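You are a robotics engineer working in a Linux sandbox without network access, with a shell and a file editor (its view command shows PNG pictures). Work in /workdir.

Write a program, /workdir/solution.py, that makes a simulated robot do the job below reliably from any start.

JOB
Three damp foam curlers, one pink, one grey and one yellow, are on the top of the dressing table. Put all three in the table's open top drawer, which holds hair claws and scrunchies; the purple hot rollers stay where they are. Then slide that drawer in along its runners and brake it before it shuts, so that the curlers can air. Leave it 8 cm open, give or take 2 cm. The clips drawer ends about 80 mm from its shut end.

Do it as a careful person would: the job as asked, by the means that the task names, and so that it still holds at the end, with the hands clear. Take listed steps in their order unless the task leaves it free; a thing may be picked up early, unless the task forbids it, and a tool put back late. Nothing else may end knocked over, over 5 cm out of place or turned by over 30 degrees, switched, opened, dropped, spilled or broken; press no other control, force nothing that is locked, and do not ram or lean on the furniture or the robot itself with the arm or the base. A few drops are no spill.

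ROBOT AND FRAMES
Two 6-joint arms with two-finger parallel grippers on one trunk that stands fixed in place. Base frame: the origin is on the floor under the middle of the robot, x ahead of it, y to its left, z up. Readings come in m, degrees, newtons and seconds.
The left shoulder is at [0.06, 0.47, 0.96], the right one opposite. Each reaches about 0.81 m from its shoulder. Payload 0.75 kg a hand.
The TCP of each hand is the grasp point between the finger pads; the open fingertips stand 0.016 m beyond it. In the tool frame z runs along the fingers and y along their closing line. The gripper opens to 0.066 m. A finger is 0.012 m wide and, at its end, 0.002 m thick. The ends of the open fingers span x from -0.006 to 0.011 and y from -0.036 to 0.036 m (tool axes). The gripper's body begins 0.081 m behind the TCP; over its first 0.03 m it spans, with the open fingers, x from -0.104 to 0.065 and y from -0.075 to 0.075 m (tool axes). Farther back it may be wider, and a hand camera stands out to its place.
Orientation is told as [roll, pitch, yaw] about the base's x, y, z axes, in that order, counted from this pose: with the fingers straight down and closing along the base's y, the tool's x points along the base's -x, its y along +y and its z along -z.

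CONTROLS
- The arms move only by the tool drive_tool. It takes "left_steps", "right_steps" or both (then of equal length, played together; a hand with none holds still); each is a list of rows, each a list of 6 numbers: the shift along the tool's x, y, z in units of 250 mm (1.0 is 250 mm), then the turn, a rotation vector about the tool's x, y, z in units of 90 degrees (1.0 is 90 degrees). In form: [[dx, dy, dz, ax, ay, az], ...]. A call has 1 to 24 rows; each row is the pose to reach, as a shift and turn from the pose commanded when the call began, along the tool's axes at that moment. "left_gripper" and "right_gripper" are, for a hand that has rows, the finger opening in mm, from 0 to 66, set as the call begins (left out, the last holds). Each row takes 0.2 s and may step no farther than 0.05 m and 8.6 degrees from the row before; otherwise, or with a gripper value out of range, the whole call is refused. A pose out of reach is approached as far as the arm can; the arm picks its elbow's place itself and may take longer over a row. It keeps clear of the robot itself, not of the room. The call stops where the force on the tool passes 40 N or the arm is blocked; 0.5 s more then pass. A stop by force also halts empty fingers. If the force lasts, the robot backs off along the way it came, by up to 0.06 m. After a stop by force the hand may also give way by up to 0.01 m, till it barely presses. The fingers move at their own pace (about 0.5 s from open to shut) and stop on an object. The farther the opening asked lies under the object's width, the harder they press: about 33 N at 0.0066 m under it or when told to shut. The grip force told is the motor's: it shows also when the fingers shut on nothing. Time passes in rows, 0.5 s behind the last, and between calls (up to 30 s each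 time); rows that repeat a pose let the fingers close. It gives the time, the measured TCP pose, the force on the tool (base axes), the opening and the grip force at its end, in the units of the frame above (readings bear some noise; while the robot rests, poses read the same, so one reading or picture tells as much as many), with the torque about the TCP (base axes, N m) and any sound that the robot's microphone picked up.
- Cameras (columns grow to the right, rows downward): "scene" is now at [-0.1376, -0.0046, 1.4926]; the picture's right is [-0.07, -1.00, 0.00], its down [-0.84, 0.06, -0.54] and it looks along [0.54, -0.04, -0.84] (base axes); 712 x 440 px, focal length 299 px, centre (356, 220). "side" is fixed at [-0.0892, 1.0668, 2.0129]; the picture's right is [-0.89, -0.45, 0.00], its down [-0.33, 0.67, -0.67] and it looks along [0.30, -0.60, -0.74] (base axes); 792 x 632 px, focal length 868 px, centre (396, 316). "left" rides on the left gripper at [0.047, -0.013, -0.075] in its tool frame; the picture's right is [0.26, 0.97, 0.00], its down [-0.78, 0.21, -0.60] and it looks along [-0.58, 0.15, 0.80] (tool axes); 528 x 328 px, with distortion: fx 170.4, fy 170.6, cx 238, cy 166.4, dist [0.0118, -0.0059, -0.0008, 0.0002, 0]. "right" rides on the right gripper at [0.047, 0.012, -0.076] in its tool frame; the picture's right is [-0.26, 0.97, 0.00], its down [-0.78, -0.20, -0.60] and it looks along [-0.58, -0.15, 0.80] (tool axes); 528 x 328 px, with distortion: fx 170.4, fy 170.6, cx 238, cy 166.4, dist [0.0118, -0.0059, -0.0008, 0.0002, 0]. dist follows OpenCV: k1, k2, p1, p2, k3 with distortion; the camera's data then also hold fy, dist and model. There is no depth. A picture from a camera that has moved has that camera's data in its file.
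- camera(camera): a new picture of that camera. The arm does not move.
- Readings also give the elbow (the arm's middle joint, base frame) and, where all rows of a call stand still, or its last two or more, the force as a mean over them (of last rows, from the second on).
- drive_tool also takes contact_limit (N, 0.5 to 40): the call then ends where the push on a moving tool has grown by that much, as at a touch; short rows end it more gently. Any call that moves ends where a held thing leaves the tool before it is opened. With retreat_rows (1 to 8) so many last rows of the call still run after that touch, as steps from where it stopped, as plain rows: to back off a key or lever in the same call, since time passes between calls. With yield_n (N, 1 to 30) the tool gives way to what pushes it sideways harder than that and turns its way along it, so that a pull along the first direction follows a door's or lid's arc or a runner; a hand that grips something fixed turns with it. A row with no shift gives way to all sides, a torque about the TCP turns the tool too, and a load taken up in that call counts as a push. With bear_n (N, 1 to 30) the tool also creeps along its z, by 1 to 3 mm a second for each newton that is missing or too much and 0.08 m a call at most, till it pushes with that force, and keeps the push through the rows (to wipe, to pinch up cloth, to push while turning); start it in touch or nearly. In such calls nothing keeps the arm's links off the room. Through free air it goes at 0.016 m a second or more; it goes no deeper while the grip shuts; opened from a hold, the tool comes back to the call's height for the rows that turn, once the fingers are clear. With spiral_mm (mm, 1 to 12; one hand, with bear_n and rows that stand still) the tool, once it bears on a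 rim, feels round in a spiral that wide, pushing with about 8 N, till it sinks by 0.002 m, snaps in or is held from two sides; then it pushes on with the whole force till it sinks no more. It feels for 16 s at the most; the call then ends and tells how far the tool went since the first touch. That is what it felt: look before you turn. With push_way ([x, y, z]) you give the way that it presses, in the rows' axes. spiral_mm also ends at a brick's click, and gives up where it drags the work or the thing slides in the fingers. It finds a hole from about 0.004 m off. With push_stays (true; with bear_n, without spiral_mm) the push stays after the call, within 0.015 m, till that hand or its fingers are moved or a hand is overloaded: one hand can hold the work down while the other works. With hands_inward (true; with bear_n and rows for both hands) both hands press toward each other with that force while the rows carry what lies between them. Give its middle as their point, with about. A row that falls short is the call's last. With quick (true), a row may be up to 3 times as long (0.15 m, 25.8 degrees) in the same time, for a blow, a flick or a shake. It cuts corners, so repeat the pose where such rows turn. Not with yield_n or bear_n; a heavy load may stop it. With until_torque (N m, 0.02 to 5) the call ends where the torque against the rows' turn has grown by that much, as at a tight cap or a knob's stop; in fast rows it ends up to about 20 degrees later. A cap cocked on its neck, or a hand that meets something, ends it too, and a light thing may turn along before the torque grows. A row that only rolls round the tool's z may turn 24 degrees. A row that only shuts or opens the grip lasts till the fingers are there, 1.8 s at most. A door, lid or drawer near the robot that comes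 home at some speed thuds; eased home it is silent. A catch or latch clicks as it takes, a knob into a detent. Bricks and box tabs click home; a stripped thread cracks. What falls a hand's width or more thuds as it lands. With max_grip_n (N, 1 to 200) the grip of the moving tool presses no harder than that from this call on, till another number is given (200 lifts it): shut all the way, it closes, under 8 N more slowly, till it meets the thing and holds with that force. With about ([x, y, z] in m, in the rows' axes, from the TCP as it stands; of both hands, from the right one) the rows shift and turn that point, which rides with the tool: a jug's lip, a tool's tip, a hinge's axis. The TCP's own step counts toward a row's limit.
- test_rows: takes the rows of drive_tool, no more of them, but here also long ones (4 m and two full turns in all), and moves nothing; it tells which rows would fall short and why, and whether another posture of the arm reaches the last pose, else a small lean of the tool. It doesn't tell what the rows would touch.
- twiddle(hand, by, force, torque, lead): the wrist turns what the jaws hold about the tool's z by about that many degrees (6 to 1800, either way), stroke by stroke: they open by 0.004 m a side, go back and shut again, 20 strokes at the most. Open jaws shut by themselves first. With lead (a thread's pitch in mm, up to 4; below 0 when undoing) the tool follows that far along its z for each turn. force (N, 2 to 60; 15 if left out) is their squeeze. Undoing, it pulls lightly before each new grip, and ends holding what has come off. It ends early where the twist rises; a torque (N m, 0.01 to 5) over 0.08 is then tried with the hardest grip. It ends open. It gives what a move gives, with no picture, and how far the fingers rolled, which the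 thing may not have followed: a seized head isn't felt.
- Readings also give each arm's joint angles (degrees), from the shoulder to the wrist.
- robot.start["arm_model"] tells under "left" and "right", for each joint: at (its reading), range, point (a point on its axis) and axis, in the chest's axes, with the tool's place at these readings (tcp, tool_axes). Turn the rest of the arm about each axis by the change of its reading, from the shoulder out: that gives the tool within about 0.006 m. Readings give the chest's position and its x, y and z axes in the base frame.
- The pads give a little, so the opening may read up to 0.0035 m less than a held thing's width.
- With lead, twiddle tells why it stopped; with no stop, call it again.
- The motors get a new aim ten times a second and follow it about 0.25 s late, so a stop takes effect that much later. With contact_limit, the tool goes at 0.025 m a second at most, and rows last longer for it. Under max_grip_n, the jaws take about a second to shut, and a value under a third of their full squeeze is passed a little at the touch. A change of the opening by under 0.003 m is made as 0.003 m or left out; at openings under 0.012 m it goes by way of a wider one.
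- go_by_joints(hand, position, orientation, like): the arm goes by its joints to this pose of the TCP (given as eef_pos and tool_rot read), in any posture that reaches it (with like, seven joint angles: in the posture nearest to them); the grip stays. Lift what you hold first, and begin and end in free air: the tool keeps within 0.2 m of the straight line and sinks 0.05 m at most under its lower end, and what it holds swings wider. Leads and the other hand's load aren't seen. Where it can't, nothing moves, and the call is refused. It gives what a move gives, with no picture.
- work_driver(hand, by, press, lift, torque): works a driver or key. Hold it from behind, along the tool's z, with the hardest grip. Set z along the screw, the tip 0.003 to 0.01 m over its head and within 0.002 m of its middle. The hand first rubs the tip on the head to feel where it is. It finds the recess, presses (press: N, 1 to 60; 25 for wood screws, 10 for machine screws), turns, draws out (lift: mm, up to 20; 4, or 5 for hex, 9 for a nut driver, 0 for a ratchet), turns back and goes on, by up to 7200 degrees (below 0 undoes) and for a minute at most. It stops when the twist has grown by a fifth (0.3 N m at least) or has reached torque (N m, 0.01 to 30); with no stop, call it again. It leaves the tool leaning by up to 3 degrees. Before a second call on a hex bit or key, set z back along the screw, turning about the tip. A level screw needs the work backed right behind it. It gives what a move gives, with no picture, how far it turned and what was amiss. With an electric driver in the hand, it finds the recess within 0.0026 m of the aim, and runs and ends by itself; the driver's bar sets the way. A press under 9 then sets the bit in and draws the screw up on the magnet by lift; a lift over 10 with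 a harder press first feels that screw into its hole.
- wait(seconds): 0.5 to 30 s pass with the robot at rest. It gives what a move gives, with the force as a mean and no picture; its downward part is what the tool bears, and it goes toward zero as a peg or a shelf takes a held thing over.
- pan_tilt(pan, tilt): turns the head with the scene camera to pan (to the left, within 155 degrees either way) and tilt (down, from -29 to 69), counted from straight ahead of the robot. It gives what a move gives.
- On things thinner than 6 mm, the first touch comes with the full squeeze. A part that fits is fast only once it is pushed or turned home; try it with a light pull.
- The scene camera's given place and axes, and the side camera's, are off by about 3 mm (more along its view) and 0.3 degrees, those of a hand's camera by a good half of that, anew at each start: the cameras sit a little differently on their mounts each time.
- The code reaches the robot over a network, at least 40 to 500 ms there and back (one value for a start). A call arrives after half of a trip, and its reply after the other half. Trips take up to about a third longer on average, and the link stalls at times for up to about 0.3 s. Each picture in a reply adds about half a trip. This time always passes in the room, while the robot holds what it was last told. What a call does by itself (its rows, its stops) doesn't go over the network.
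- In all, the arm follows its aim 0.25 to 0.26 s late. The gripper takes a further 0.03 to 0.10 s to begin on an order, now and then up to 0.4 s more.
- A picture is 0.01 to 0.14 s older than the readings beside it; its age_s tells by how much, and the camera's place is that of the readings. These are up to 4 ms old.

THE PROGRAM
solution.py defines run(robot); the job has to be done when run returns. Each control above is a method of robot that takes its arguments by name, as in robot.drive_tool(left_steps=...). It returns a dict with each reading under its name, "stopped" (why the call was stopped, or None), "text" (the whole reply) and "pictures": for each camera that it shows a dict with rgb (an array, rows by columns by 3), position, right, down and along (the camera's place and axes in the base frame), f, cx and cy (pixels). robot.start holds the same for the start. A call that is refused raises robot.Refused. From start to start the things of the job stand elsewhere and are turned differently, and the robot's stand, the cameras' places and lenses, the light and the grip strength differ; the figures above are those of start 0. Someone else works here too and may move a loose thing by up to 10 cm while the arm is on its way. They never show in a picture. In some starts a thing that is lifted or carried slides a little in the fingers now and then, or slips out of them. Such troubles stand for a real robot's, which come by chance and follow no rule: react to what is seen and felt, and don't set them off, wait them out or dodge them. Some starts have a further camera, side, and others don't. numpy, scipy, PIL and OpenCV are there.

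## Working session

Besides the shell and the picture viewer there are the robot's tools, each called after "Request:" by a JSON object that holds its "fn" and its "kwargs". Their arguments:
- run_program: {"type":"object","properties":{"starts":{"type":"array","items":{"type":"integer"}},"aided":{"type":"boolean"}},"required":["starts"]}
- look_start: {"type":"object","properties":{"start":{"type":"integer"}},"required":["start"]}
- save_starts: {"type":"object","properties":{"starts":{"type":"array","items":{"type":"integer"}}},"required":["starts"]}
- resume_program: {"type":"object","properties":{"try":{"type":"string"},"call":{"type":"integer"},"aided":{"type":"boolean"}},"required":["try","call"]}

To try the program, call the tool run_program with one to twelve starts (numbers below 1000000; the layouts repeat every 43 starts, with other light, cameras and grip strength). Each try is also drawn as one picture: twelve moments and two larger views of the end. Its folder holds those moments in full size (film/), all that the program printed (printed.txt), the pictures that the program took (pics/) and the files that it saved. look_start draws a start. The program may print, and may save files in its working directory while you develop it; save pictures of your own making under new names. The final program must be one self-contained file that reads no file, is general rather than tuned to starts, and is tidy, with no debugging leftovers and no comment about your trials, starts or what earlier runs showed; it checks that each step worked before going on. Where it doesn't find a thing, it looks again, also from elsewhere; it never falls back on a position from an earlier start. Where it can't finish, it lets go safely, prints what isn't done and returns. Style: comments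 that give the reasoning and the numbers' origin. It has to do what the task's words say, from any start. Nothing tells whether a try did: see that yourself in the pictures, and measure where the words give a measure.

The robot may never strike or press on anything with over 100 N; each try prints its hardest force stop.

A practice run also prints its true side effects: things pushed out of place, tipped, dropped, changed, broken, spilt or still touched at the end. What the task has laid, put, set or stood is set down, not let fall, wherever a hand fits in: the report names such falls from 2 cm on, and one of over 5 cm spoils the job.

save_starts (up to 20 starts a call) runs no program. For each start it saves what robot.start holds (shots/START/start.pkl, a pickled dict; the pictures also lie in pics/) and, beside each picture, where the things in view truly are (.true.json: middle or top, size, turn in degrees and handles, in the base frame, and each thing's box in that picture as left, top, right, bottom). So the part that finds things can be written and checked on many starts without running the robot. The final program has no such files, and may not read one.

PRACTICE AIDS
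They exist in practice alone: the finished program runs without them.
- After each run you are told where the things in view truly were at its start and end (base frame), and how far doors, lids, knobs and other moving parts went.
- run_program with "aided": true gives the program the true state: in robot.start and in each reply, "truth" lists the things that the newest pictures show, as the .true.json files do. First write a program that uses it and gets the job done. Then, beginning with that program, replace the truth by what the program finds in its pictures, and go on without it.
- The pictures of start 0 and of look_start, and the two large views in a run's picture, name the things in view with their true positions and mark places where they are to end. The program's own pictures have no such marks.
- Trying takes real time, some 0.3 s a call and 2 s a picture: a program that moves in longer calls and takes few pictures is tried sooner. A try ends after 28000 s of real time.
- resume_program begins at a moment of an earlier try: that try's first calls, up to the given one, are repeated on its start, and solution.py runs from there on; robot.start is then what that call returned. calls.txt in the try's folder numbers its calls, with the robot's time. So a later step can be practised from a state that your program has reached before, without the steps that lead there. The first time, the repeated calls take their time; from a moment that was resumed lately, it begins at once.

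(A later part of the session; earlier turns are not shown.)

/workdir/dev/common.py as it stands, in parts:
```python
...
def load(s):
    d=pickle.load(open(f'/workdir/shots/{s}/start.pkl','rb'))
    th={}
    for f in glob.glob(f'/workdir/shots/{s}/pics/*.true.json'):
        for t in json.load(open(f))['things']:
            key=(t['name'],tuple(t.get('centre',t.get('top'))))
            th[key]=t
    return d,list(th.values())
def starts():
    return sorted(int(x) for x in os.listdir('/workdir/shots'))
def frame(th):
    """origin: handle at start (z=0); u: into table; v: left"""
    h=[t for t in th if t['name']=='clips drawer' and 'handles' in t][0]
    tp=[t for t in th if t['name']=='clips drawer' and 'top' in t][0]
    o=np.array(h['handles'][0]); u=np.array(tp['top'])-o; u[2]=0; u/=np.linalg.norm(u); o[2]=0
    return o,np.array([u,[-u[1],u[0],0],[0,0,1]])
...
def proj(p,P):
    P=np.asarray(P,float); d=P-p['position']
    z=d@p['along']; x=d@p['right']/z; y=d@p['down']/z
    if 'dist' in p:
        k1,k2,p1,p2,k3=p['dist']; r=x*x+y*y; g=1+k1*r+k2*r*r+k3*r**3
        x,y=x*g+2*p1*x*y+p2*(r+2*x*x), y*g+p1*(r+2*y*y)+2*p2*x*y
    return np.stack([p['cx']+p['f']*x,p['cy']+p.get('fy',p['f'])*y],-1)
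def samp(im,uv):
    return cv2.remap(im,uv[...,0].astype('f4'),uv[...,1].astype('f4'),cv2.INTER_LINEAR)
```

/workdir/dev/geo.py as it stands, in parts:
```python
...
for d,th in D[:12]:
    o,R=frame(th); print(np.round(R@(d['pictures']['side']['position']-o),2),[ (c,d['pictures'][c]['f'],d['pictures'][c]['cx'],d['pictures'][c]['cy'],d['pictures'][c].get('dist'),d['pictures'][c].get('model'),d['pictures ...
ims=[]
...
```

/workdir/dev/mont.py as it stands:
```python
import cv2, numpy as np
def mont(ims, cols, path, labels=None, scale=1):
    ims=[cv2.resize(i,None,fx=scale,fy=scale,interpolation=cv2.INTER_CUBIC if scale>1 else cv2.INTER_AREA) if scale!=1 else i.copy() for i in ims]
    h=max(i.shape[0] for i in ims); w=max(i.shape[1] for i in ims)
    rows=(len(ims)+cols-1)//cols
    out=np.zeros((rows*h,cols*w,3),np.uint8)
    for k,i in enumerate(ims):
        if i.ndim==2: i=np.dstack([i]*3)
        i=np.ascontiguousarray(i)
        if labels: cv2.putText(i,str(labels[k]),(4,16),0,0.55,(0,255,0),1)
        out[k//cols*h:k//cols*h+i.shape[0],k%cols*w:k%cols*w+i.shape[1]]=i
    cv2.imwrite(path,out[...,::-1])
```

View /workdir/dev/v/a.png

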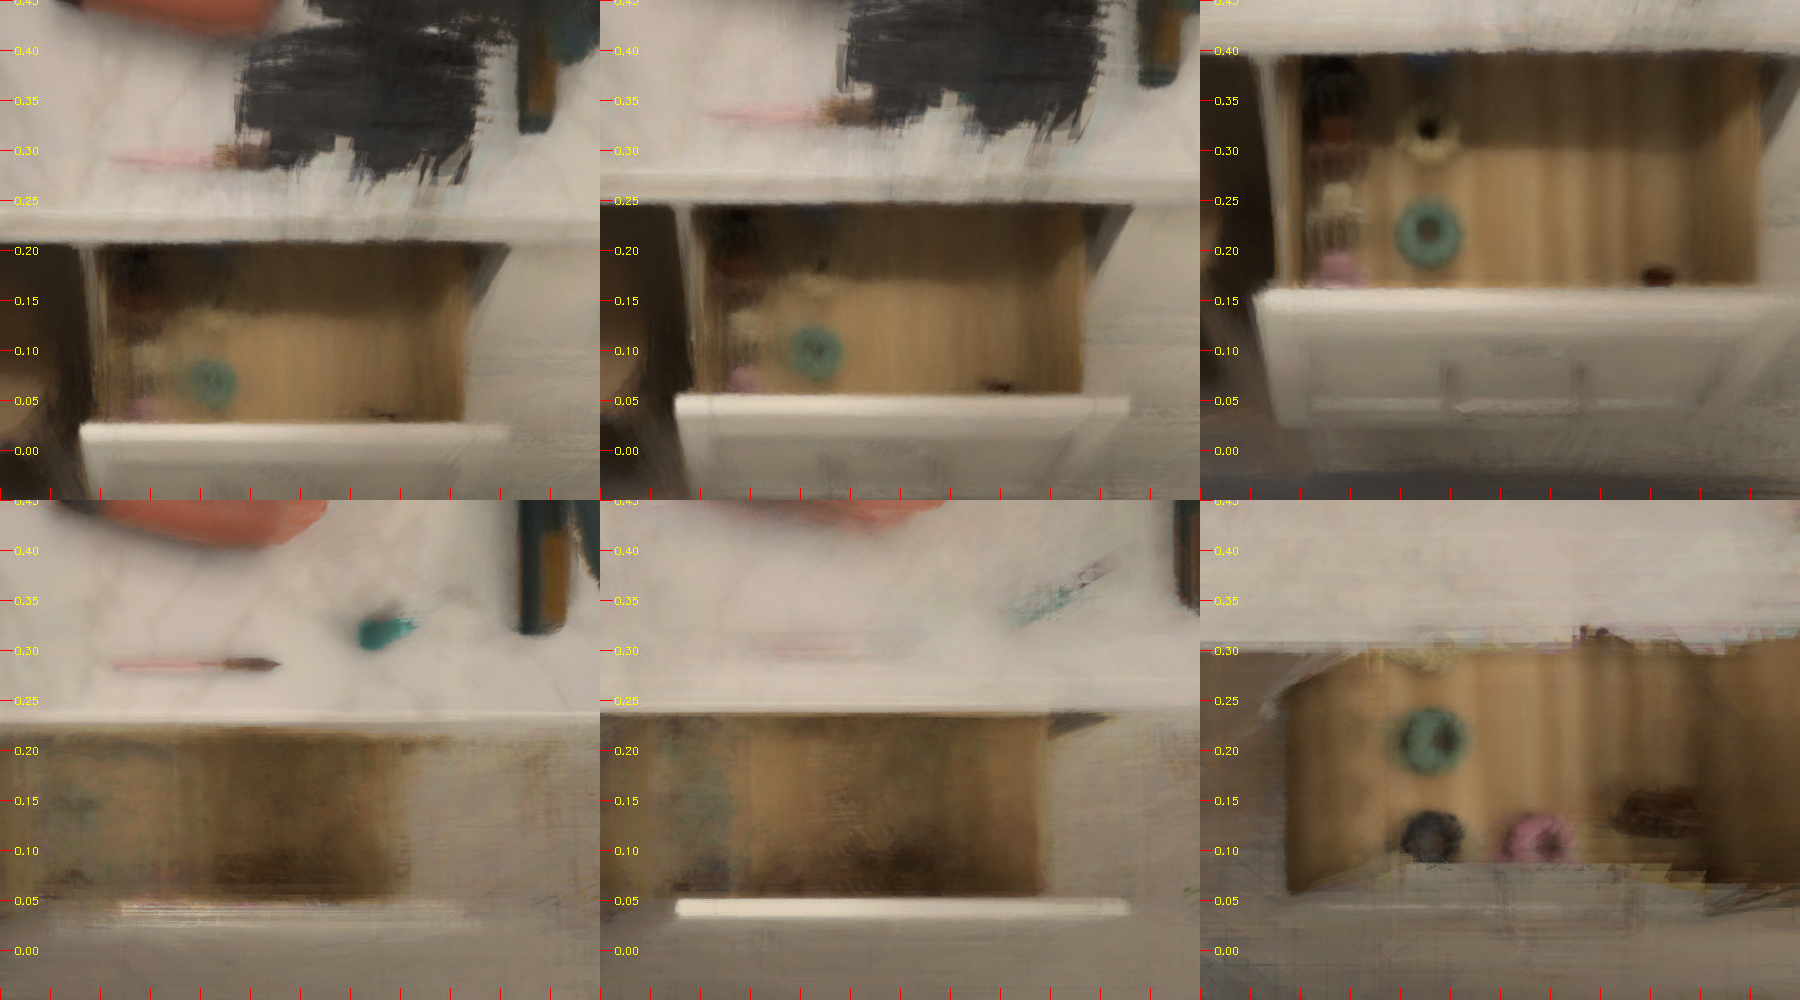

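```bash
cd /workdir/dev; cat > geo2.py <<'E'
from common import *
from mont import *
D=[load(s) for s in starts()]
# edge map in the (u,z) plane for lines along v
U,Z=np.meshgrid(np.arange(-0.03,0.30,0.0005),np.arange(0.89,0.62,-0.0005))
acc=np.zeros(U.shape)
for d,th in D:
    o,R=frame(th)
    for cam in ('scene','side'):
        p=d['pictures'][cam]; g=np.log(p['rgb'][...,2].astype('f4')+10)
        a=0
        for v in np.arange(-0.18,0.181,0.02):
            a=a+samp(g,proj(p,np.stack([U,U*0+v,Z],-1)@R+o)-0.5)
        gy,gx=np.gradient(a); m=np.hypot(gx,gy)
        acc+=np.sqrt(m)*(0.4 if cam=='scene' else 1)
im=(255*(acc-acc.min())/np.ptp(acc)).astype('u1'); im=np.dstack([im]*3); im=cv2.resize(im,None,fx=2,fy=2)
for u in np.arange(0,0.3,0.02): x=int((u+0.03)*4000); cv2.line(im,(x,0),(x,10),(255,0,0)); cv2.putText(im,'%.2f'%u,(x-12,22),0,0.4,(255,255,0))
for z in np.arange(0.64,0.89,0.02): y=int((0.89-z)*4000); cv2.line(im,(0,y),(10,y),(255,0,0)); cv2.putText(im,'%.2f'%z,(12,y+4),0,0.4,(255,255,0))
mont([im],1,'v/a.png')
from scipy.ndimage import maximum_filter
mx=(acc==maximum_filter(acc,21))&(acc>np.percentile(acc,95))
for i,j in zip(*np.nonzero(mx)): print(round(U[i,j],4),round(Z[i,j],4),round(acc[i,j],1))
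L=np.array([0.06,0.47,0]);Rr=L*[1,-1,1]
for s,(d,th) in enumerate(D):
    o,R=frame(th)
    f=lambda u,v,S: np.linalg.norm((np.array([u,v,0])@R+o-S)[:2])
    print(s,'L',np.round(R@(L-o),2)[:2],'R',np.round(R@(Rr-o),2)[:2],'Ldrop %.2f %.2f Rdrop %.2f'%(f(.15,.02,L),f(.16,-.07,L),f(.16,-.03,Rr)),'relay(.33,.12) %.2f %.2f'%(f(.33,.12,L),f(.33,.12,Rr)),'handle %.2f %.2f'%(f(0,0,L),f(0,0,Rr)),'curl',[round(float(np.linalg.norm((np.array(t['centre'])-L)[:2])),2) for t in th if t['name']=='foam curler'])
E
python3 geo2.py
```

```text
0.18 0.888 38.9
0.0145 0.885 35.2
0.059 0.881 38.5
0.189 0.8785 40.7
0.0215 0.873 34.5
0.2235 0.8705 36.3
0.057 0.869 39.0
0.036 0.868 38.7
0.2 0.8665 42.6
0.056 0.861 39.1
0.2275 0.861 38.0
0.036 0.8495 46.5
0.0645 0.845 35.2
0.2305 0.8335 60.5
0.0325 0.831 38.9
0.0535 0.822 62.3
0.058 0.811 63.9
0.265 0.797 39.5
0.057 0.7855 51.3
0.0765 0.7845 44.7
0.277 0.783 36.8
0.0385 0.7785 34.7
0.2895 0.7695 35.1
0.0725 0.761 40.7
0.0635 0.76 37.2
0.051 0.7595 40.1
0.092 0.7595 40.3
-0.002 0.7535 40.9
0.0565 0.751 36.1
0.0635 0.751 38.1
0.0775 0.75 37.1
0.0995 0.748 38.6
0.047 0.7465 35.9
-0.002 0.742 42.7
0.0625 0.7405 37.0
0.111 0.737 36.1
0.1175 0.734 34.6
0.0675 0.7315 36.3
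0.1105 0.73 35.7
0.002 0.7245 40.1
0.1195 0.7235 34.5
0.003 0.7165 40.4
0.0835 0.7165 36.4
0.1305 0.707 34.9
0.1385 0.7045 35.6
0.0265 0.7035 37.6
0.1465 0.698 35.2
0.0365 0.6965 40.7
0.1375 0.694 34.3
0.017 0.693 36.7
0.0605 0.689 35.8
0.0345 0.6855 46.0
0.15 0.6755 34.4
0.036 0.673 40.4
0.0585 0.6695 36.5
0.0285 0.6585 38.2
0.05 0.656 37.6
0.0365 0.649 36.9
0.0585 0.646 39.7
0.043 0.6455 35.7
0.0365 0.6415 35.6
0.0385 0.6355 35.9
0.069 0.6235 34.9
0.06 0.6205 38.1
0 L [-0.16  0.64] R [-0.26 -0.3 ] Ldrop 0.69 0.78 Rdrop 0.50 relay(.33,.12) 0.71 0.72 handle 0.66 0.40 curl [0.57, 0.59, 0.65]
1 L [-0.27  0.39] R [-0.19 -0.55] Ldrop 0.56 0.63 Rdrop 0.62 relay(.33,.12) 0.66 0.85 handle 0.48 0.58 curl [0.74, 0.58, 0.61]
2 L [-0.19  0.61] R [-0.29 -0.33] Ldrop 0.68 0.76 Rdrop 0.54 relay(.33,.12) 0.71 0.77 handle 0.64 0.44 curl [0.62, 0.49, 0.67]
3 L [-0.19  0.66] R [-0.19 -0.28] Ldrop 0.72 0.81 Rdrop 0.43 relay(.33,.12) 0.75 0.66 handle 0.69 0.34 curl [0.55, 0.56, 0.7]
4 L [-0.13  0.74] R [-0.24 -0.19] Ldrop 0.78 0.86 Rdrop 0.43 relay(.33,.12) 0.78 0.65 handle 0.76 0.31 curl [0.72, 0.56, 0.62]
5 L [-0.23  0.64] R [-0.25 -0.3 ] Ldrop 0.72 0.80 Rdrop 0.49 relay(.33,.12) 0.76 0.72 handle 0.68 0.39 curl [0.59, 0.59, 0.7]
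6 L [-0.28  0.57] R [-0.22 -0.37] Ldrop 0.70 0.78 Rdrop 0.51 relay(.33,.12) 0.76 0.73 handle 0.64 0.43 curl [0.67, 0.67, 0.73]
7 L [-0.2   0.62] R [-0.29 -0.32] Ldrop 0.69 0.78 Rdrop 0.54 relay(.33,.12) 0.73 0.76 handle 0.65 0.43 curl [0.64, 0.54, 0.67]
8 L [-0.23  0.61] R [-0.3  -0.33] Ldrop 0.70 0.79 Rdrop 0.55 relay(.33,.12) 0.75 0.77 handle 0.65 0.44 curl [0.63, 0.54, 0.64]
9 L [-0.17  0.55] R [-0.28 -0.38] Ldrop 0.62 0.70 Rdrop 0.56 relay(.33,.12) 0.66 0.79 handle 0.57 0.47 curl [0.51, 0.49, 0.65]
10 L [0.02 0.46] R [-0.55 -0.28] Ldrop 0.46 0.55 Rdrop 0.76 relay(.33,.12) 0.46 0.97 handle 0.46 0.62 curl [0.36, 0.31, 0.42]
11 L [-0.23  0.64] R [-0.28 -0.3 ] Ldrop 0.73 0.81 Rdrop 0.51 relay(.33,.12) 0.77 0.74 handle 0.68 0.41 curl [0.67, 0.61, 0.73]
12 L [0.05 0.49] R [-0.53 -0.25] Ldrop 0.48 0.57 Rdrop 0.73 relay(.33,.12) 0.46 0.94 handle 0.49 0.59 curl [0.4, 0.29, 0.36]
13 L [-0.24  0.58] R [-0.25 -0.36] Ldrop 0.68 0.76 Rdrop 0.53 relay(.33,.12) 0.73 0.75 handle 0.62 0.44 curl [0.73, 0.57, 0.66]
14 L [-0.25  0.54] R [-0.31 -0.4 ] Ldrop 0.65 0.73 Rdrop 0.60 relay(.33,.12) 0.71 0.83 handle 0.59 0.51 curl [0.69, 0.6, 0.62]
15 L [-0.2   0.64] R [-0.28 -0.3 ] Ldrop 0.71 0.80 Rdrop 0.51 relay(.33,.12) 0.74 0.74 handle 0.67 0.41 curl [0.55, 0.6, 0.74]
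16 L [-0.2   0.58] R [-0.3  -0.36] Ldrop 0.66 0.74 Rdrop 0.57 relay(.33,.12) 0.70 0.79 handle 0.61 0.47 curl [0.57, 0.59, 0.5]
17 L [-0.22  0.62] R [-0.3  -0.31] Ldrop 0.71 0.79 Rdrop 0.54 relay(.33,.12) 0.75 0.76 handle 0.66 0.43 curl [0.64, 0.63, 0.6]
18 L [-0.24  0.57] R [-0.28 -0.37] Ldrop 0.68 0.76 Rdrop 0.56 relay(.33,.12) 0.73 0.78 handle 0.62 0.46 curl [0.62, 0.56, 0.56]
19 L [-0.2   0.61] R [-0.24 -0.33] Ldrop 0.68 0.76 Rdrop 0.50 relay(.33,.12) 0.72 0.73 handle 0.64 0.41 curl [0.63, 0.52, 0.63]
20 L [-0.21  0.59] R [-0.23 -0.35] Ldrop 0.68 0.76 Rdrop 0.50 relay(.33,.12) 0.72 0.73 handle 0.63 0.42 curl [0.68, 0.59, 0.54]
21 L [0.04 0.58] R [-0.54 -0.16] Ldrop 0.57 0.66 Rdrop 0.71 relay(.33,.12) 0.55 0.91 handle 0.58 0.56 curl [0.49, 0.35, 0.52]
22 L [-0.21  0.61] R [-0.25 -0.33] Ldrop 0.69 0.78 Rdrop 0.51 relay(.33,.12) 0.73 0.74 handle 0.65 0.41 curl [0.7, 0.54, 0.6]
23 L [-0.28  0.51] R [-0.17 -0.42] Ldrop 0.65 0.73 Rdrop 0.51 relay(.33,.12) 0.72 0.73 handle 0.58 0.45 curl [0.59, 0.65, 0.68]
24 L [-0.22  0.59] R [-0.31 -0.35] Ldrop 0.68 0.76 Rdrop 0.56 relay(.33,.12) 0.72 0.79 handle 0.63 0.46 curl [0.61, 0.62, 0.68]
25 L [-0.18  0.69] R [-0.24 -0.25] Ldrop 0.75 0.84 Rdrop 0.45 relay(.33,.12) 0.77 0.68 handle 0.72 0.34 curl [0.58, 0.51, 0.55]
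26 L [-0.25  0.59] R [-0.2  -0.35] Ldrop 0.69 0.77 Rdrop 0.48 relay(.33,.12) 0.74 0.71 handle 0.64 0.40 curl [0.59, 0.58, 0.68]
27 L [-0.26  0.63] R [-0.18 -0.31] Ldrop 0.73 0.81 Rdrop 0.44 relay(.33,.12) 0.78 0.67 handle 0.68 0.36 curl [0.62, 0.61, 0.75]
28 L [-0.2  0.6] R [-0.23 -0.34] Ldrop 0.68 0.76 Rdrop 0.50 relay(.33,.12) 0.71 0.73 handle 0.63 0.41 curl [0.58, 0.58, 0.5]
29 L [-0.29  0.56] R [-0.2  -0.38] Ldrop 0.69 0.77 Rdrop 0.50 relay(.33,.12) 0.76 0.72 handle 0.63 0.43 curl [0.67, 0.59, 0.66]
30 L [-0.18  0.45] R [-0.22 -0.49] Ldrop 0.54 0.61 Rdrop 0.60 relay(.33,.12) 0.60 0.82 handle 0.48 0.54 curl [0.63, 0.47, 0.58]
31 L [-0.16  0.61] R [-0.21 -0.33] Ldrop 0.67 0.75 Rdrop 0.48 relay(.33,.12) 0.70 0.70 handle 0.63 0.39 curl [0.57, 0.49, 0.6]
32 L [-0.24  0.52] R [-0.23 -0.42] Ldrop 0.63 0.71 Rdrop 0.55 relay(.33,.12) 0.70 0.78 handle 0.57 0.48 curl [0.56, 0.6, 0.64]
33 L [0.03 0.45] R [-0.57 -0.28] Ldrop 0.45 0.54 Rdrop 0.77 relay(.33,.12) 0.45 0.98 handle 0.45 0.63 curl [0.34, 0.35, 0.45]
34 L [-0.25  0.57] R [-0.25 -0.37] Ldrop 0.68 0.76 Rdrop 0.53 relay(.33,.12) 0.73 0.76 handle 0.62 0.45 curl [0.62, 0.56, 0.64]
35 L [-0.23  0.57] R [-0.2  -0.37] Ldrop 0.67 0.75 Rdrop 0.49 relay(.33,.12) 0.72 0.72 handle 0.62 0.42 curl [0.56, 0.57, 0.69]
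36 L [-0.17  0.63] R [-0.22 -0.31] Ldrop 0.69 0.77 Rdrop 0.48 relay(.33,.12) 0.71 0.70 handle 0.65 0.39 curl [0.61, 0.63, 0.53]
37 L [-0.15  0.64] R [-0.24 -0.3 ] Ldrop 0.69 0.77 Rdrop 0.48 relay(.33,.12) 0.70 0.71 handle 0.65 0.38 curl [0.63, 0.47, 0.62]
38 L [-0.26  0.59] R [-0.16 -0.34] Ldrop 0.70 0.78 Rdrop 0.45 relay(.33,.12) 0.76 0.68 handle 0.65 0.38 curl [0.69, 0.64, 0.59]
39 L [0.05 0.46] R [-0.53 -0.28] Ldrop 0.45 0.54 Rdrop 0.74 relay(.33,.12) 0.44 0.95 handle 0.46 0.60 curl [0.23, 0.23, 0.3]
```

View /workdir/dev/v/a.png

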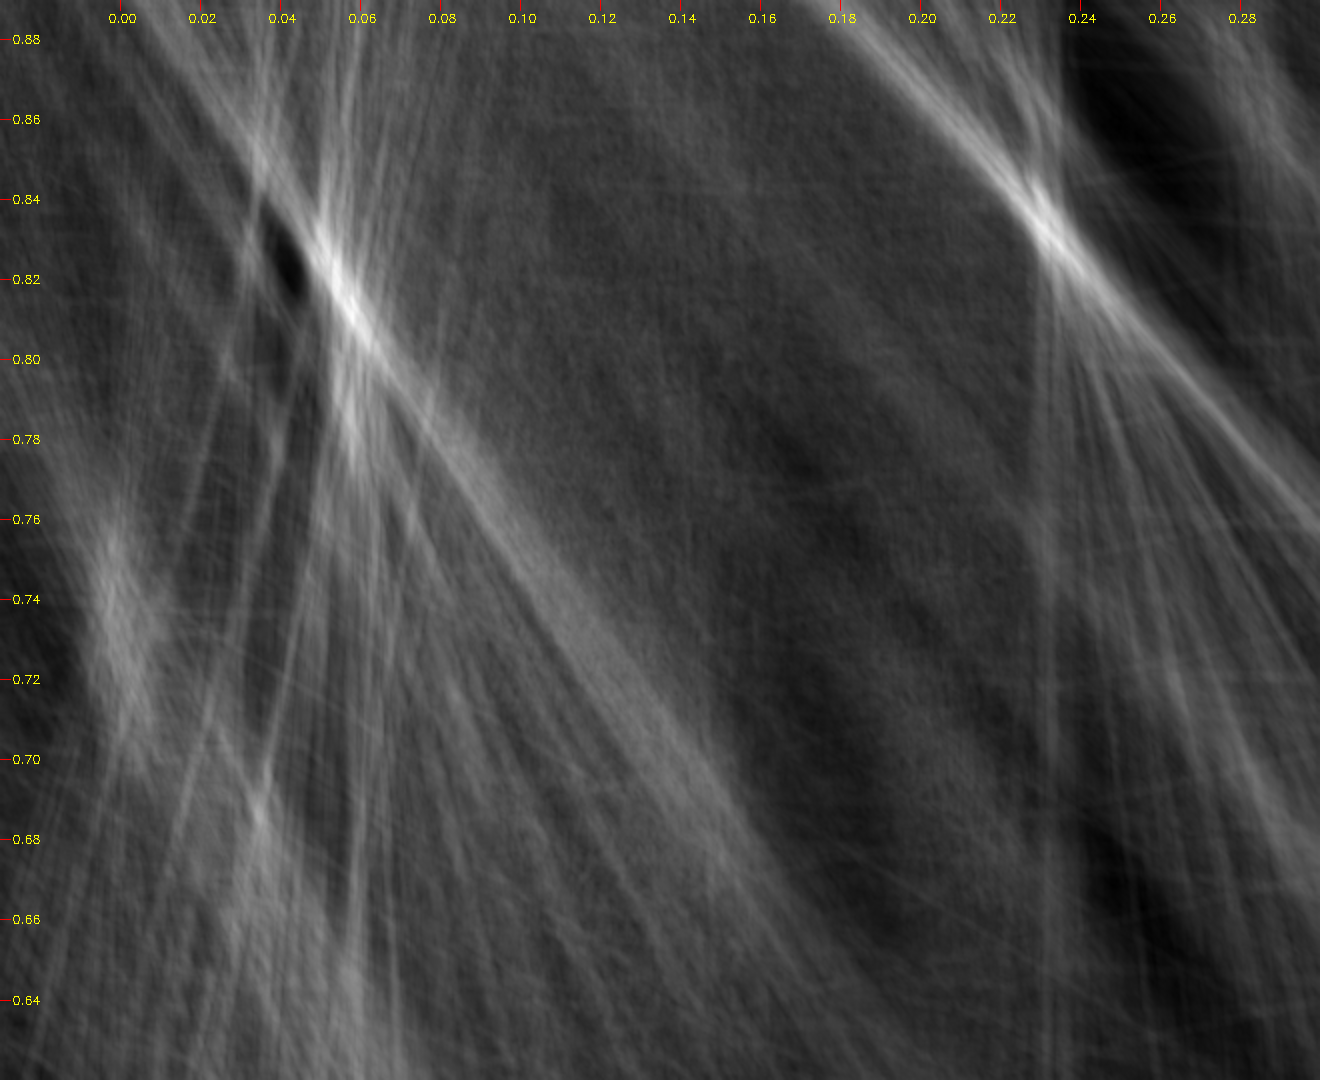

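```bash
cd /workdir/dev; cat > herr.py <<'E'
from common import *
from scipy.optimize import least_squares
from scipy.spatial.transform import Rotation as Ro
import itertools
np.set_printoptions(precision=1,suppress=True)
def corners(t):
    c=np.array(list(itertools.product([-.5,.5],repeat=3)))*t['size']
    return Ro.from_euler('z',t['yaw'],degrees=True).apply(c)+t['centre']
for s in starts()[:24]:
    d,th=load(s)
    for h in ('left','right','scene'):
        p=d['pictures'][h]; H,W=p['rgb'].shape[:2]
        T=[t for t in json.load(open(f'../shots/{s}/pics/000_{h}.true.json'))['things'] if 'box' in t and 'size' in t and max(t['size'])<0.08 and min(t['box'])>1 and t['box'][2]<W-2 and t['box'][3]<H-2]
        if len(T)<4: continue
        def res(x):
            R=Ro.from_rotvec(x[:3]); q=dict(p)
            for k in ('right','down','along'): q[k]=R.apply(p[k])
            q['position']=p['position']+x[3:]
            r=[]
            for t in T:
                uv=proj(q,corners(t)); b=np.r_[uv.min(0),uv.max(0)]-t['box']; r+=list((b[:2]+b[2:])/2)
            return np.r_[r,x[3:]/0.02]
        o=least_squares(res,np.zeros(6))
        if h!='scene' or s<5: print(s,h,len(T),np.degrees(o.x[:3]),o.x[3:]*1000,'rms %.2f'%np.sqrt(np.mean(o.fun**2)),d.get(h+'_joint angles'))
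E
python3 herr.py; python3 -c "
from common import *
from mont import *
mont([load(s)[0]['pictures'][c]['rgb'] for s,c in ((15,'left'),(35,'left'),(12,'left'),(18,'right'))],2,'v/a.png',scale=1.8)"
```

```text
0 right 4 [  1.7 -10.2  -2. ] [-49.8 -18.2 -89. ] rms 2.06 [60.1, 13.7, 0.0, 69.8, 0.0, 97.3, 60.1]
0 scene 8 [0.4 0.3 0.3] [ 1.7 -9.1 -2.5] rms 0.35 None
2 left 4 [-0.5 -2.8 -6.5] [-6.1 19.4 -2.7] rms 0.82 [-51.1, 2.5, 0.0, 86.8, 0.0, 93.1, -51.0]
2 right 4 [-2.7  1.2  0.3] [-6.9  2.7  4.1] rms 1.33 [61.1, 21.8, 0.0, 57.5, 0.0, 101.5, 61.0]
2 scene 7 [0.7 0.1 0.2] [ 0.2 -5.7 -2.7] rms 0.42 None
3 right 5 [ 1.3 -2.8  0. ] [-11.7 -13.1  -7.2] rms 1.03 [50.3, 8.1, 0.0, 77.4, 0.0, 95.2, 50.2]
3 scene 8 [ 0.1 -0.2  0.1] [-5.  -3.6  4.3] rms 0.40 None
4 scene 7 [0.4 0.6 0.7] [10.8 -7.7 -1.9] rms 0.39 None
5 right 6 [4.1 5.4 6.2] [ 31.5 -47.9  26. ] rms 2.74 [59.7, 8.9, 0.0, 76.4, 0.0, 95.6, 59.6]
6 right 5 [6.2 4.4 0.2] [ -5.1 -14.3  32. ] rms 2.04 [59.6, 8.5, 0.0, 76.8, 0.0, 95.4, 59.5]
7 left 9 [ 0.4 -0.4  1.2] [-3.2  0.6  0.9] rms 1.13 [39.2, 2.2, 0.0, 84.9, 0.0, 93.6, 39.2]
7 right 6 [1.6 5.1 0.3] [ 3.5 -6.2 29.9] rms 2.29 [60.4, 16.6, 0.0, 65.4, 0.0, 98.7, 60.3]
8 right 5 [4.5 9.8 3.9] [ 32.  -54.2  43.6] rms 1.99 [61.2, 22.9, 0.0, 56.0, -0.1, 102.0, 61.2]
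9 left 4 [ 1.  -1.7 -2.6] [-8.4  5.   2.9] rms 0.87 [-56.3, 1.3, 0.0, 86.8, 0.0, 92.9, -56.3]
9 right 5 [ 2.  -2.5 -4.2] [-52.6  37.  -19. ] rms 2.28 [61.7, 26.6, 0.0, 50.0, 0.0, 104.3, 61.7]
10 left 6 [ 0.7 -1.8  0.5] [-2.  -4.  -2.2] rms 0.28 [4.2, -16.3, 0.0, 89.2, 0.1, 107.6, 4.1]
11 right 5 [-0.2  5.1 -0.7] [13.4  2.2 29.4] rms 1.29 [60.5, 16.9, 0.0, 65.1, 0.0, 98.9, 60.4]
12 left 5 [-0.3 -1.6  0.8] [-4.5 -2.8  1.4] rms 0.63 [8.7, -7.4, 0.0, 90.0, -0.1, 97.9, 8.6]
13 left 5 [2.9 1.4 0.6] [ -0.5 -26.9  -4.6] rms 1.31 [-46.7, 2.5, 0.0, 87.4, -0.2, 92.3, -46.7]
13 right 6 [ 2.   0.3 -5.9] [-20.3   8.8   9.9] rms 1.69 [59.8, 10.8, 0.0, 73.6, 0.1, 96.3, 59.7]
14 right 6 [3.7 5.6 0.5] [  7.8 -34.8  25.9] rms 2.98 [62.2, 30.0, 0.0, 44.2, -0.1, 106.6, 62.1]
15 left 8 [-1.1  1.1 -3.2] [1.6 6.9 4.5] rms 1.24 [50.4, 8.9, 0.0, 76.3, 0.0, 95.6, 50.4]
15 right 8 [-1.6  6.  -0.5] [10.8 36.9 15.2] rms 2.18 [60.3, 16.4, 0.0, 65.7, 0.0, 98.6, 60.4]
16 left 7 [ 3.5  1.1 -0.7] [ 15.8 -18.3   7.1] rms 1.28 [49.1, -0.1, 0.0, 72.0, 0.0, 108.7, 48.9]
16 right 6 [-1.3  3.4  0.7] [11.8 -4.8 17.3] rms 1.68 [61.3, 23.4, 0.0, 55.0, 0.0, 102.4, 61.2]
17 right 4 [ 0.3 -3.3  1. ] [  3. -24. -23.] rms 1.05 [60.4, 18.3, 0.0, 55.0, 0.0, 107.5, 60.3]
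18 left 5 [-2.9  1.9 -2.2] [ 3.5 31.  10.5] rms 2.43 [-51.2, 2.5, 0.0, 86.8, 0.0, 92.8, -51.2]
18 right 5 [4.1 6.5 5.3] [ 16.2 -21.8  43.1] rms 1.55 [61.2, 23.2, 0.0, 55.4, 0.0, 102.2, 61.2]
19 left 9 [ 0.9  0.2 -0.1] [ 3.5 -7.6 -2.1] rms 1.70 [49.7, 5.9, 0.0, 70.2, 0.0, 104.5, 49.6]
19 right 7 [-1.8  0.3 -5.2] [13.  24.9  9.5] rms 1.29 [61.0, 20.9, 0.0, 59.0, 0.1, 100.9, 60.9]
20 left 5 [-3.9 -3.2 -6. ] [-19.6  25.9 -24.6] rms 1.80 [-48.0, 2.4, 0.0, 87.0, -0.1, 92.7, -48.0]
20 right 6 [ 2.4  0.1 -0.6] [-26.3 -16.4 -21. ] rms 2.52 [60.4, 16.3, 0.0, 66.0, -0.1, 98.6, 60.3]
21 left 7 [-2.9  0.2  1.1] [-1.8 -3.3  3.8] rms 0.45 [8.5, -10.5, 0.0, 86.6, 0.1, 104.4, 8.4]
22 left 7 [0.6 1.4 2.8] [-0.7 -7.9  7.2] rms 1.02 [49.8, 4.9, 0.0, 81.4, 0.0, 94.3, 49.7]
22 right 6 [-1.4 -1.3 -0.4] [ 8.1  2.2 -1.3] rms 1.30 [60.8, 21.4, 0.0, 51.8, 0.0, 107.5, 60.6]
23 left 7 [ 0.9 -1.9 -1.2] [  2.1 -10.1   8.5] rms 1.22 [49.3, 1.6, 0.0, 81.6, 0.0, 97.5, 49.2]
23 right 8 [ 0.7 -3.8  2.4] [-27.7 -25.5 -24.9] rms 2.93 [60.1, 13.9, 0.0, 69.5, 0.0, 97.4, 59.9]
```

View /workdir/dev/v/a.png

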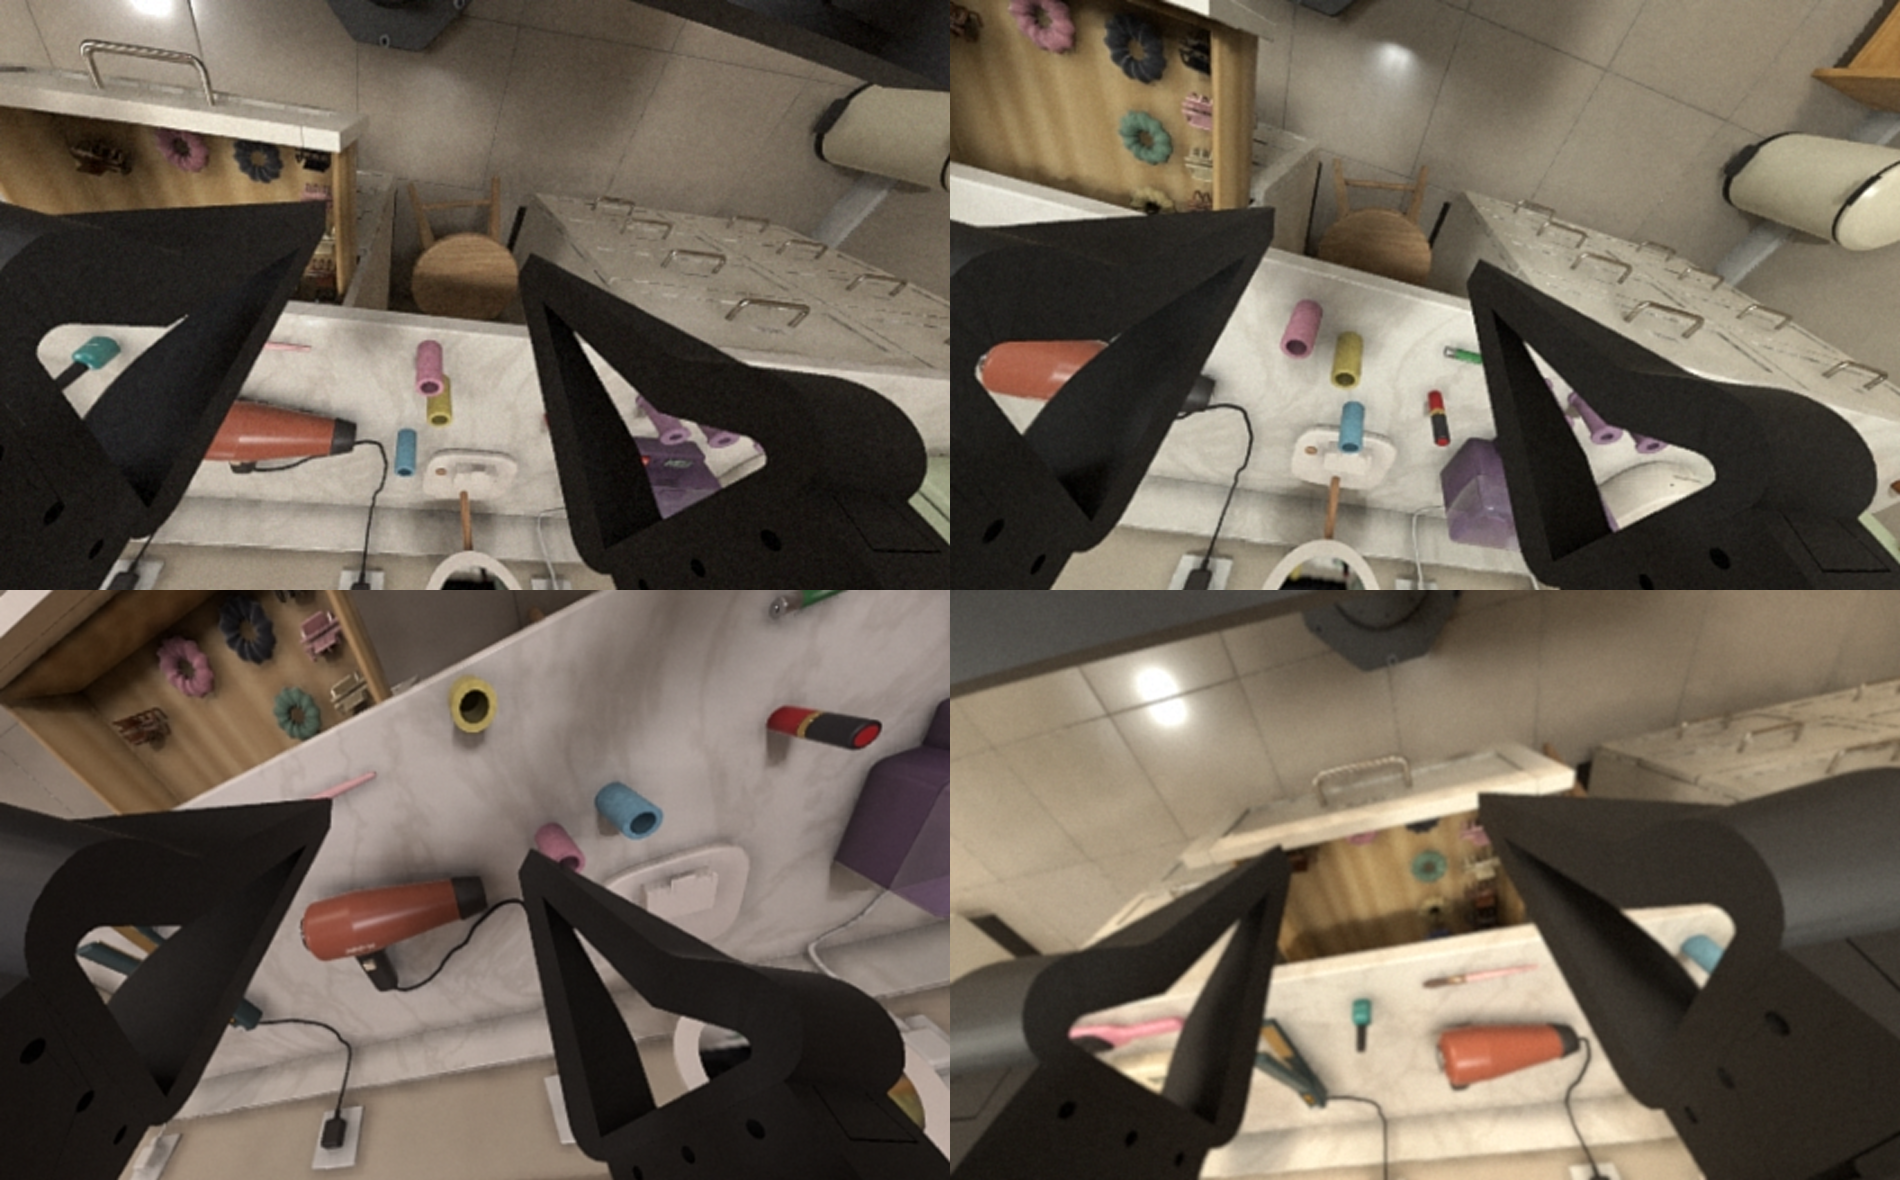

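```bash
cd /workdir/dev; cat > col.py <<'E'
from common import *
from mont import *
import collections
A=collections.defaultdict(list); W=[]
for s in starts():
    d,th=load(s); o,R=frame(th); p=d['pictures']['scene']; im=cv2.GaussianBlur(p['rgb'].astype('f4'),(0,0),0.7)
    def at(P): return samp(im,proj(p,np.array(P).reshape(1,-1,3)@R+o)-0.5)[0]
    w=at([(u,v,.86) for u in np.arange(.25,.5,.01) for v in np.arange(.1,.6,.01)]); w=w[w.sum(1)>np.percentile(w.sum(1),50)]; w=np.median(w,0); W.append(w)
    def add(n,P):
        c=at(P)/w; hsv=cv2.cvtColor(c[None].astype('f4'),cv2.COLOR_RGB2HSV)[0]; 
        m=np.median(hsv,0)
        if n=='c':
            if m[1]<0.2 or m[2]<0.3: return
            n='yellow' if 30<m[0]<90 else 'blue' if 150<m[0]<250 else 'pink'
        A[n]+=list(hsv)
    for t in th:
        if t['name']=='foam curler':
            c=R@(np.array(t['centre'])-o); add('c',[c+[0,v,z] for v in(-.005,0,.005) for z in (-.015,-.005,.005)])
    add('roller',[(.323,v+dv,.89) for v in (.68,.75,.82) for dv in (-.003,0,.003)])
    add('brush',[(.283,v,.866) for v in np.arange(.09,.15,.01)])
    add('dryer',[(.45,v,.89) for v in np.arange(.03,.13,.01)])
    add('wood',[(u,v,.665) for u in np.arange(.19,.29,.02) for v in np.arange(-.1,.02,.02)])
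    add('wooddark',[(u,v,.665) for u in np.arange(.32,.38,.02) for v in np.arange(-.1,.02,.02)])
    add('front',[(.044,v,.823) for v in np.arange(-.2,.2,.02)])
    add('cab',[(.244,v,.79) for v in np.arange(-.4,-.3,.02)])
    add('marble',[(u,v,.86) for u in (.245,.26) for v in np.arange(.5,.8,.01)])
    add('polish',[(.313,-.07,.879)])
    add('green',[(.207+.02*np.cos(a),.075+.02*np.sin(a),.68) for a in range(6)])
np.set_printoptions(precision=2,suppress=True,linewidth=200)
print(np.percentile(W,[0,50,100],axis=0).T, np.percentile(np.array(W)[:,0]/np.array(W)[:,2],[0,50,100]),np.percentile(np.array(W)[:,0]/np.array(W)[:,1],[0,50,100]))
for k,v in A.items():
    v=np.array(v); 
    if k in('pink','brush','dryer','roller'): v[:,0]=(v[:,0]+180)%360+180
    print(k,len(v),*[np.percentile(v[:,i],[2,15,50,85,98]) for i in range(3)])
E
python3 col.py
```

```text
[[166.84 197.71 235.16]
 [150.43 183.29 217.67]
 [129.32 166.82 216.77]] [1.03 1.17 1.34] [1.   1.06 1.14]
pink 360 [326.93 332.71 335.04 337.73 342.33] [0.2  0.26 0.28 0.29 0.3 ] [0.46 0.77 0.85 0.95 1.08]
yellow 342 [47.62 49.79 51.36 52.37 53.43] [0.29 0.41 0.43 0.45 0.46] [0.59 0.78 0.85 0.94 1.02]
blue 342 [198.22 199.49 200.85 201.94 203.19] [0.24 0.35 0.38 0.39 0.41] [0.4  0.71 0.8  0.88 0.96]
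roller 360 [291.88 297.74 301.83 307.29 374.51] [0.02 0.2  0.21 0.22 0.23] [0.2  0.58 0.62 0.67 0.74]
brush 240 [284.46 343.11 348.17 356.99 397.71] [0.02 0.08 0.12 0.14 0.18] [0.17 0.79 0.98 1.11 1.19]
dryer 400 [249.15 365.49 370.04 372.23 376.45] [0.02 0.22 0.39 0.5  0.54] [0.22 0.61 0.83 0.98 1.1 ]
wood 1200 [34.14 35.17 36.59 38.07 39.39] [0.33 0.35 0.38 0.41 0.45] [0.5  0.64 0.76 0.82 0.86]
wooddark 720 [31.45 33.68 35.2  36.6  38.42] [0.23 0.38 0.42 0.47 0.52] [0.16 0.31 0.37 0.41 0.45]
front 800 [ 32.53  38.77  53.54 128.77 191.05] [0.01 0.02 0.03 0.07 0.11] [0.74 0.87 1.08 1.15 1.22]
cab 240 [ 32.27  41.72  51.17  73.98 215.25] [0.01 0.03 0.05 0.07 0.1 ] [0.72 0.77 0.85 1.   1.2 ]
marble 2480 [ 15.72 102.37 199.48 246.61 341.81] [0.   0.   0.01 0.02 0.04] [0.25 0.98 1.03 1.07 1.1 ]
polish 40 [ 38.11 153.25 192.54 226.33 243.9 ] [0.02 0.04 0.09 0.37 0.44] [0.1  0.16 0.23 0.62 0.86]
green 240 [ 87.25 127.44 140.19 145.31 148.98] [0.14 0.15 0.18 0.19 0.2 ] [0.36 0.47 0.55 0.59 0.64]
```

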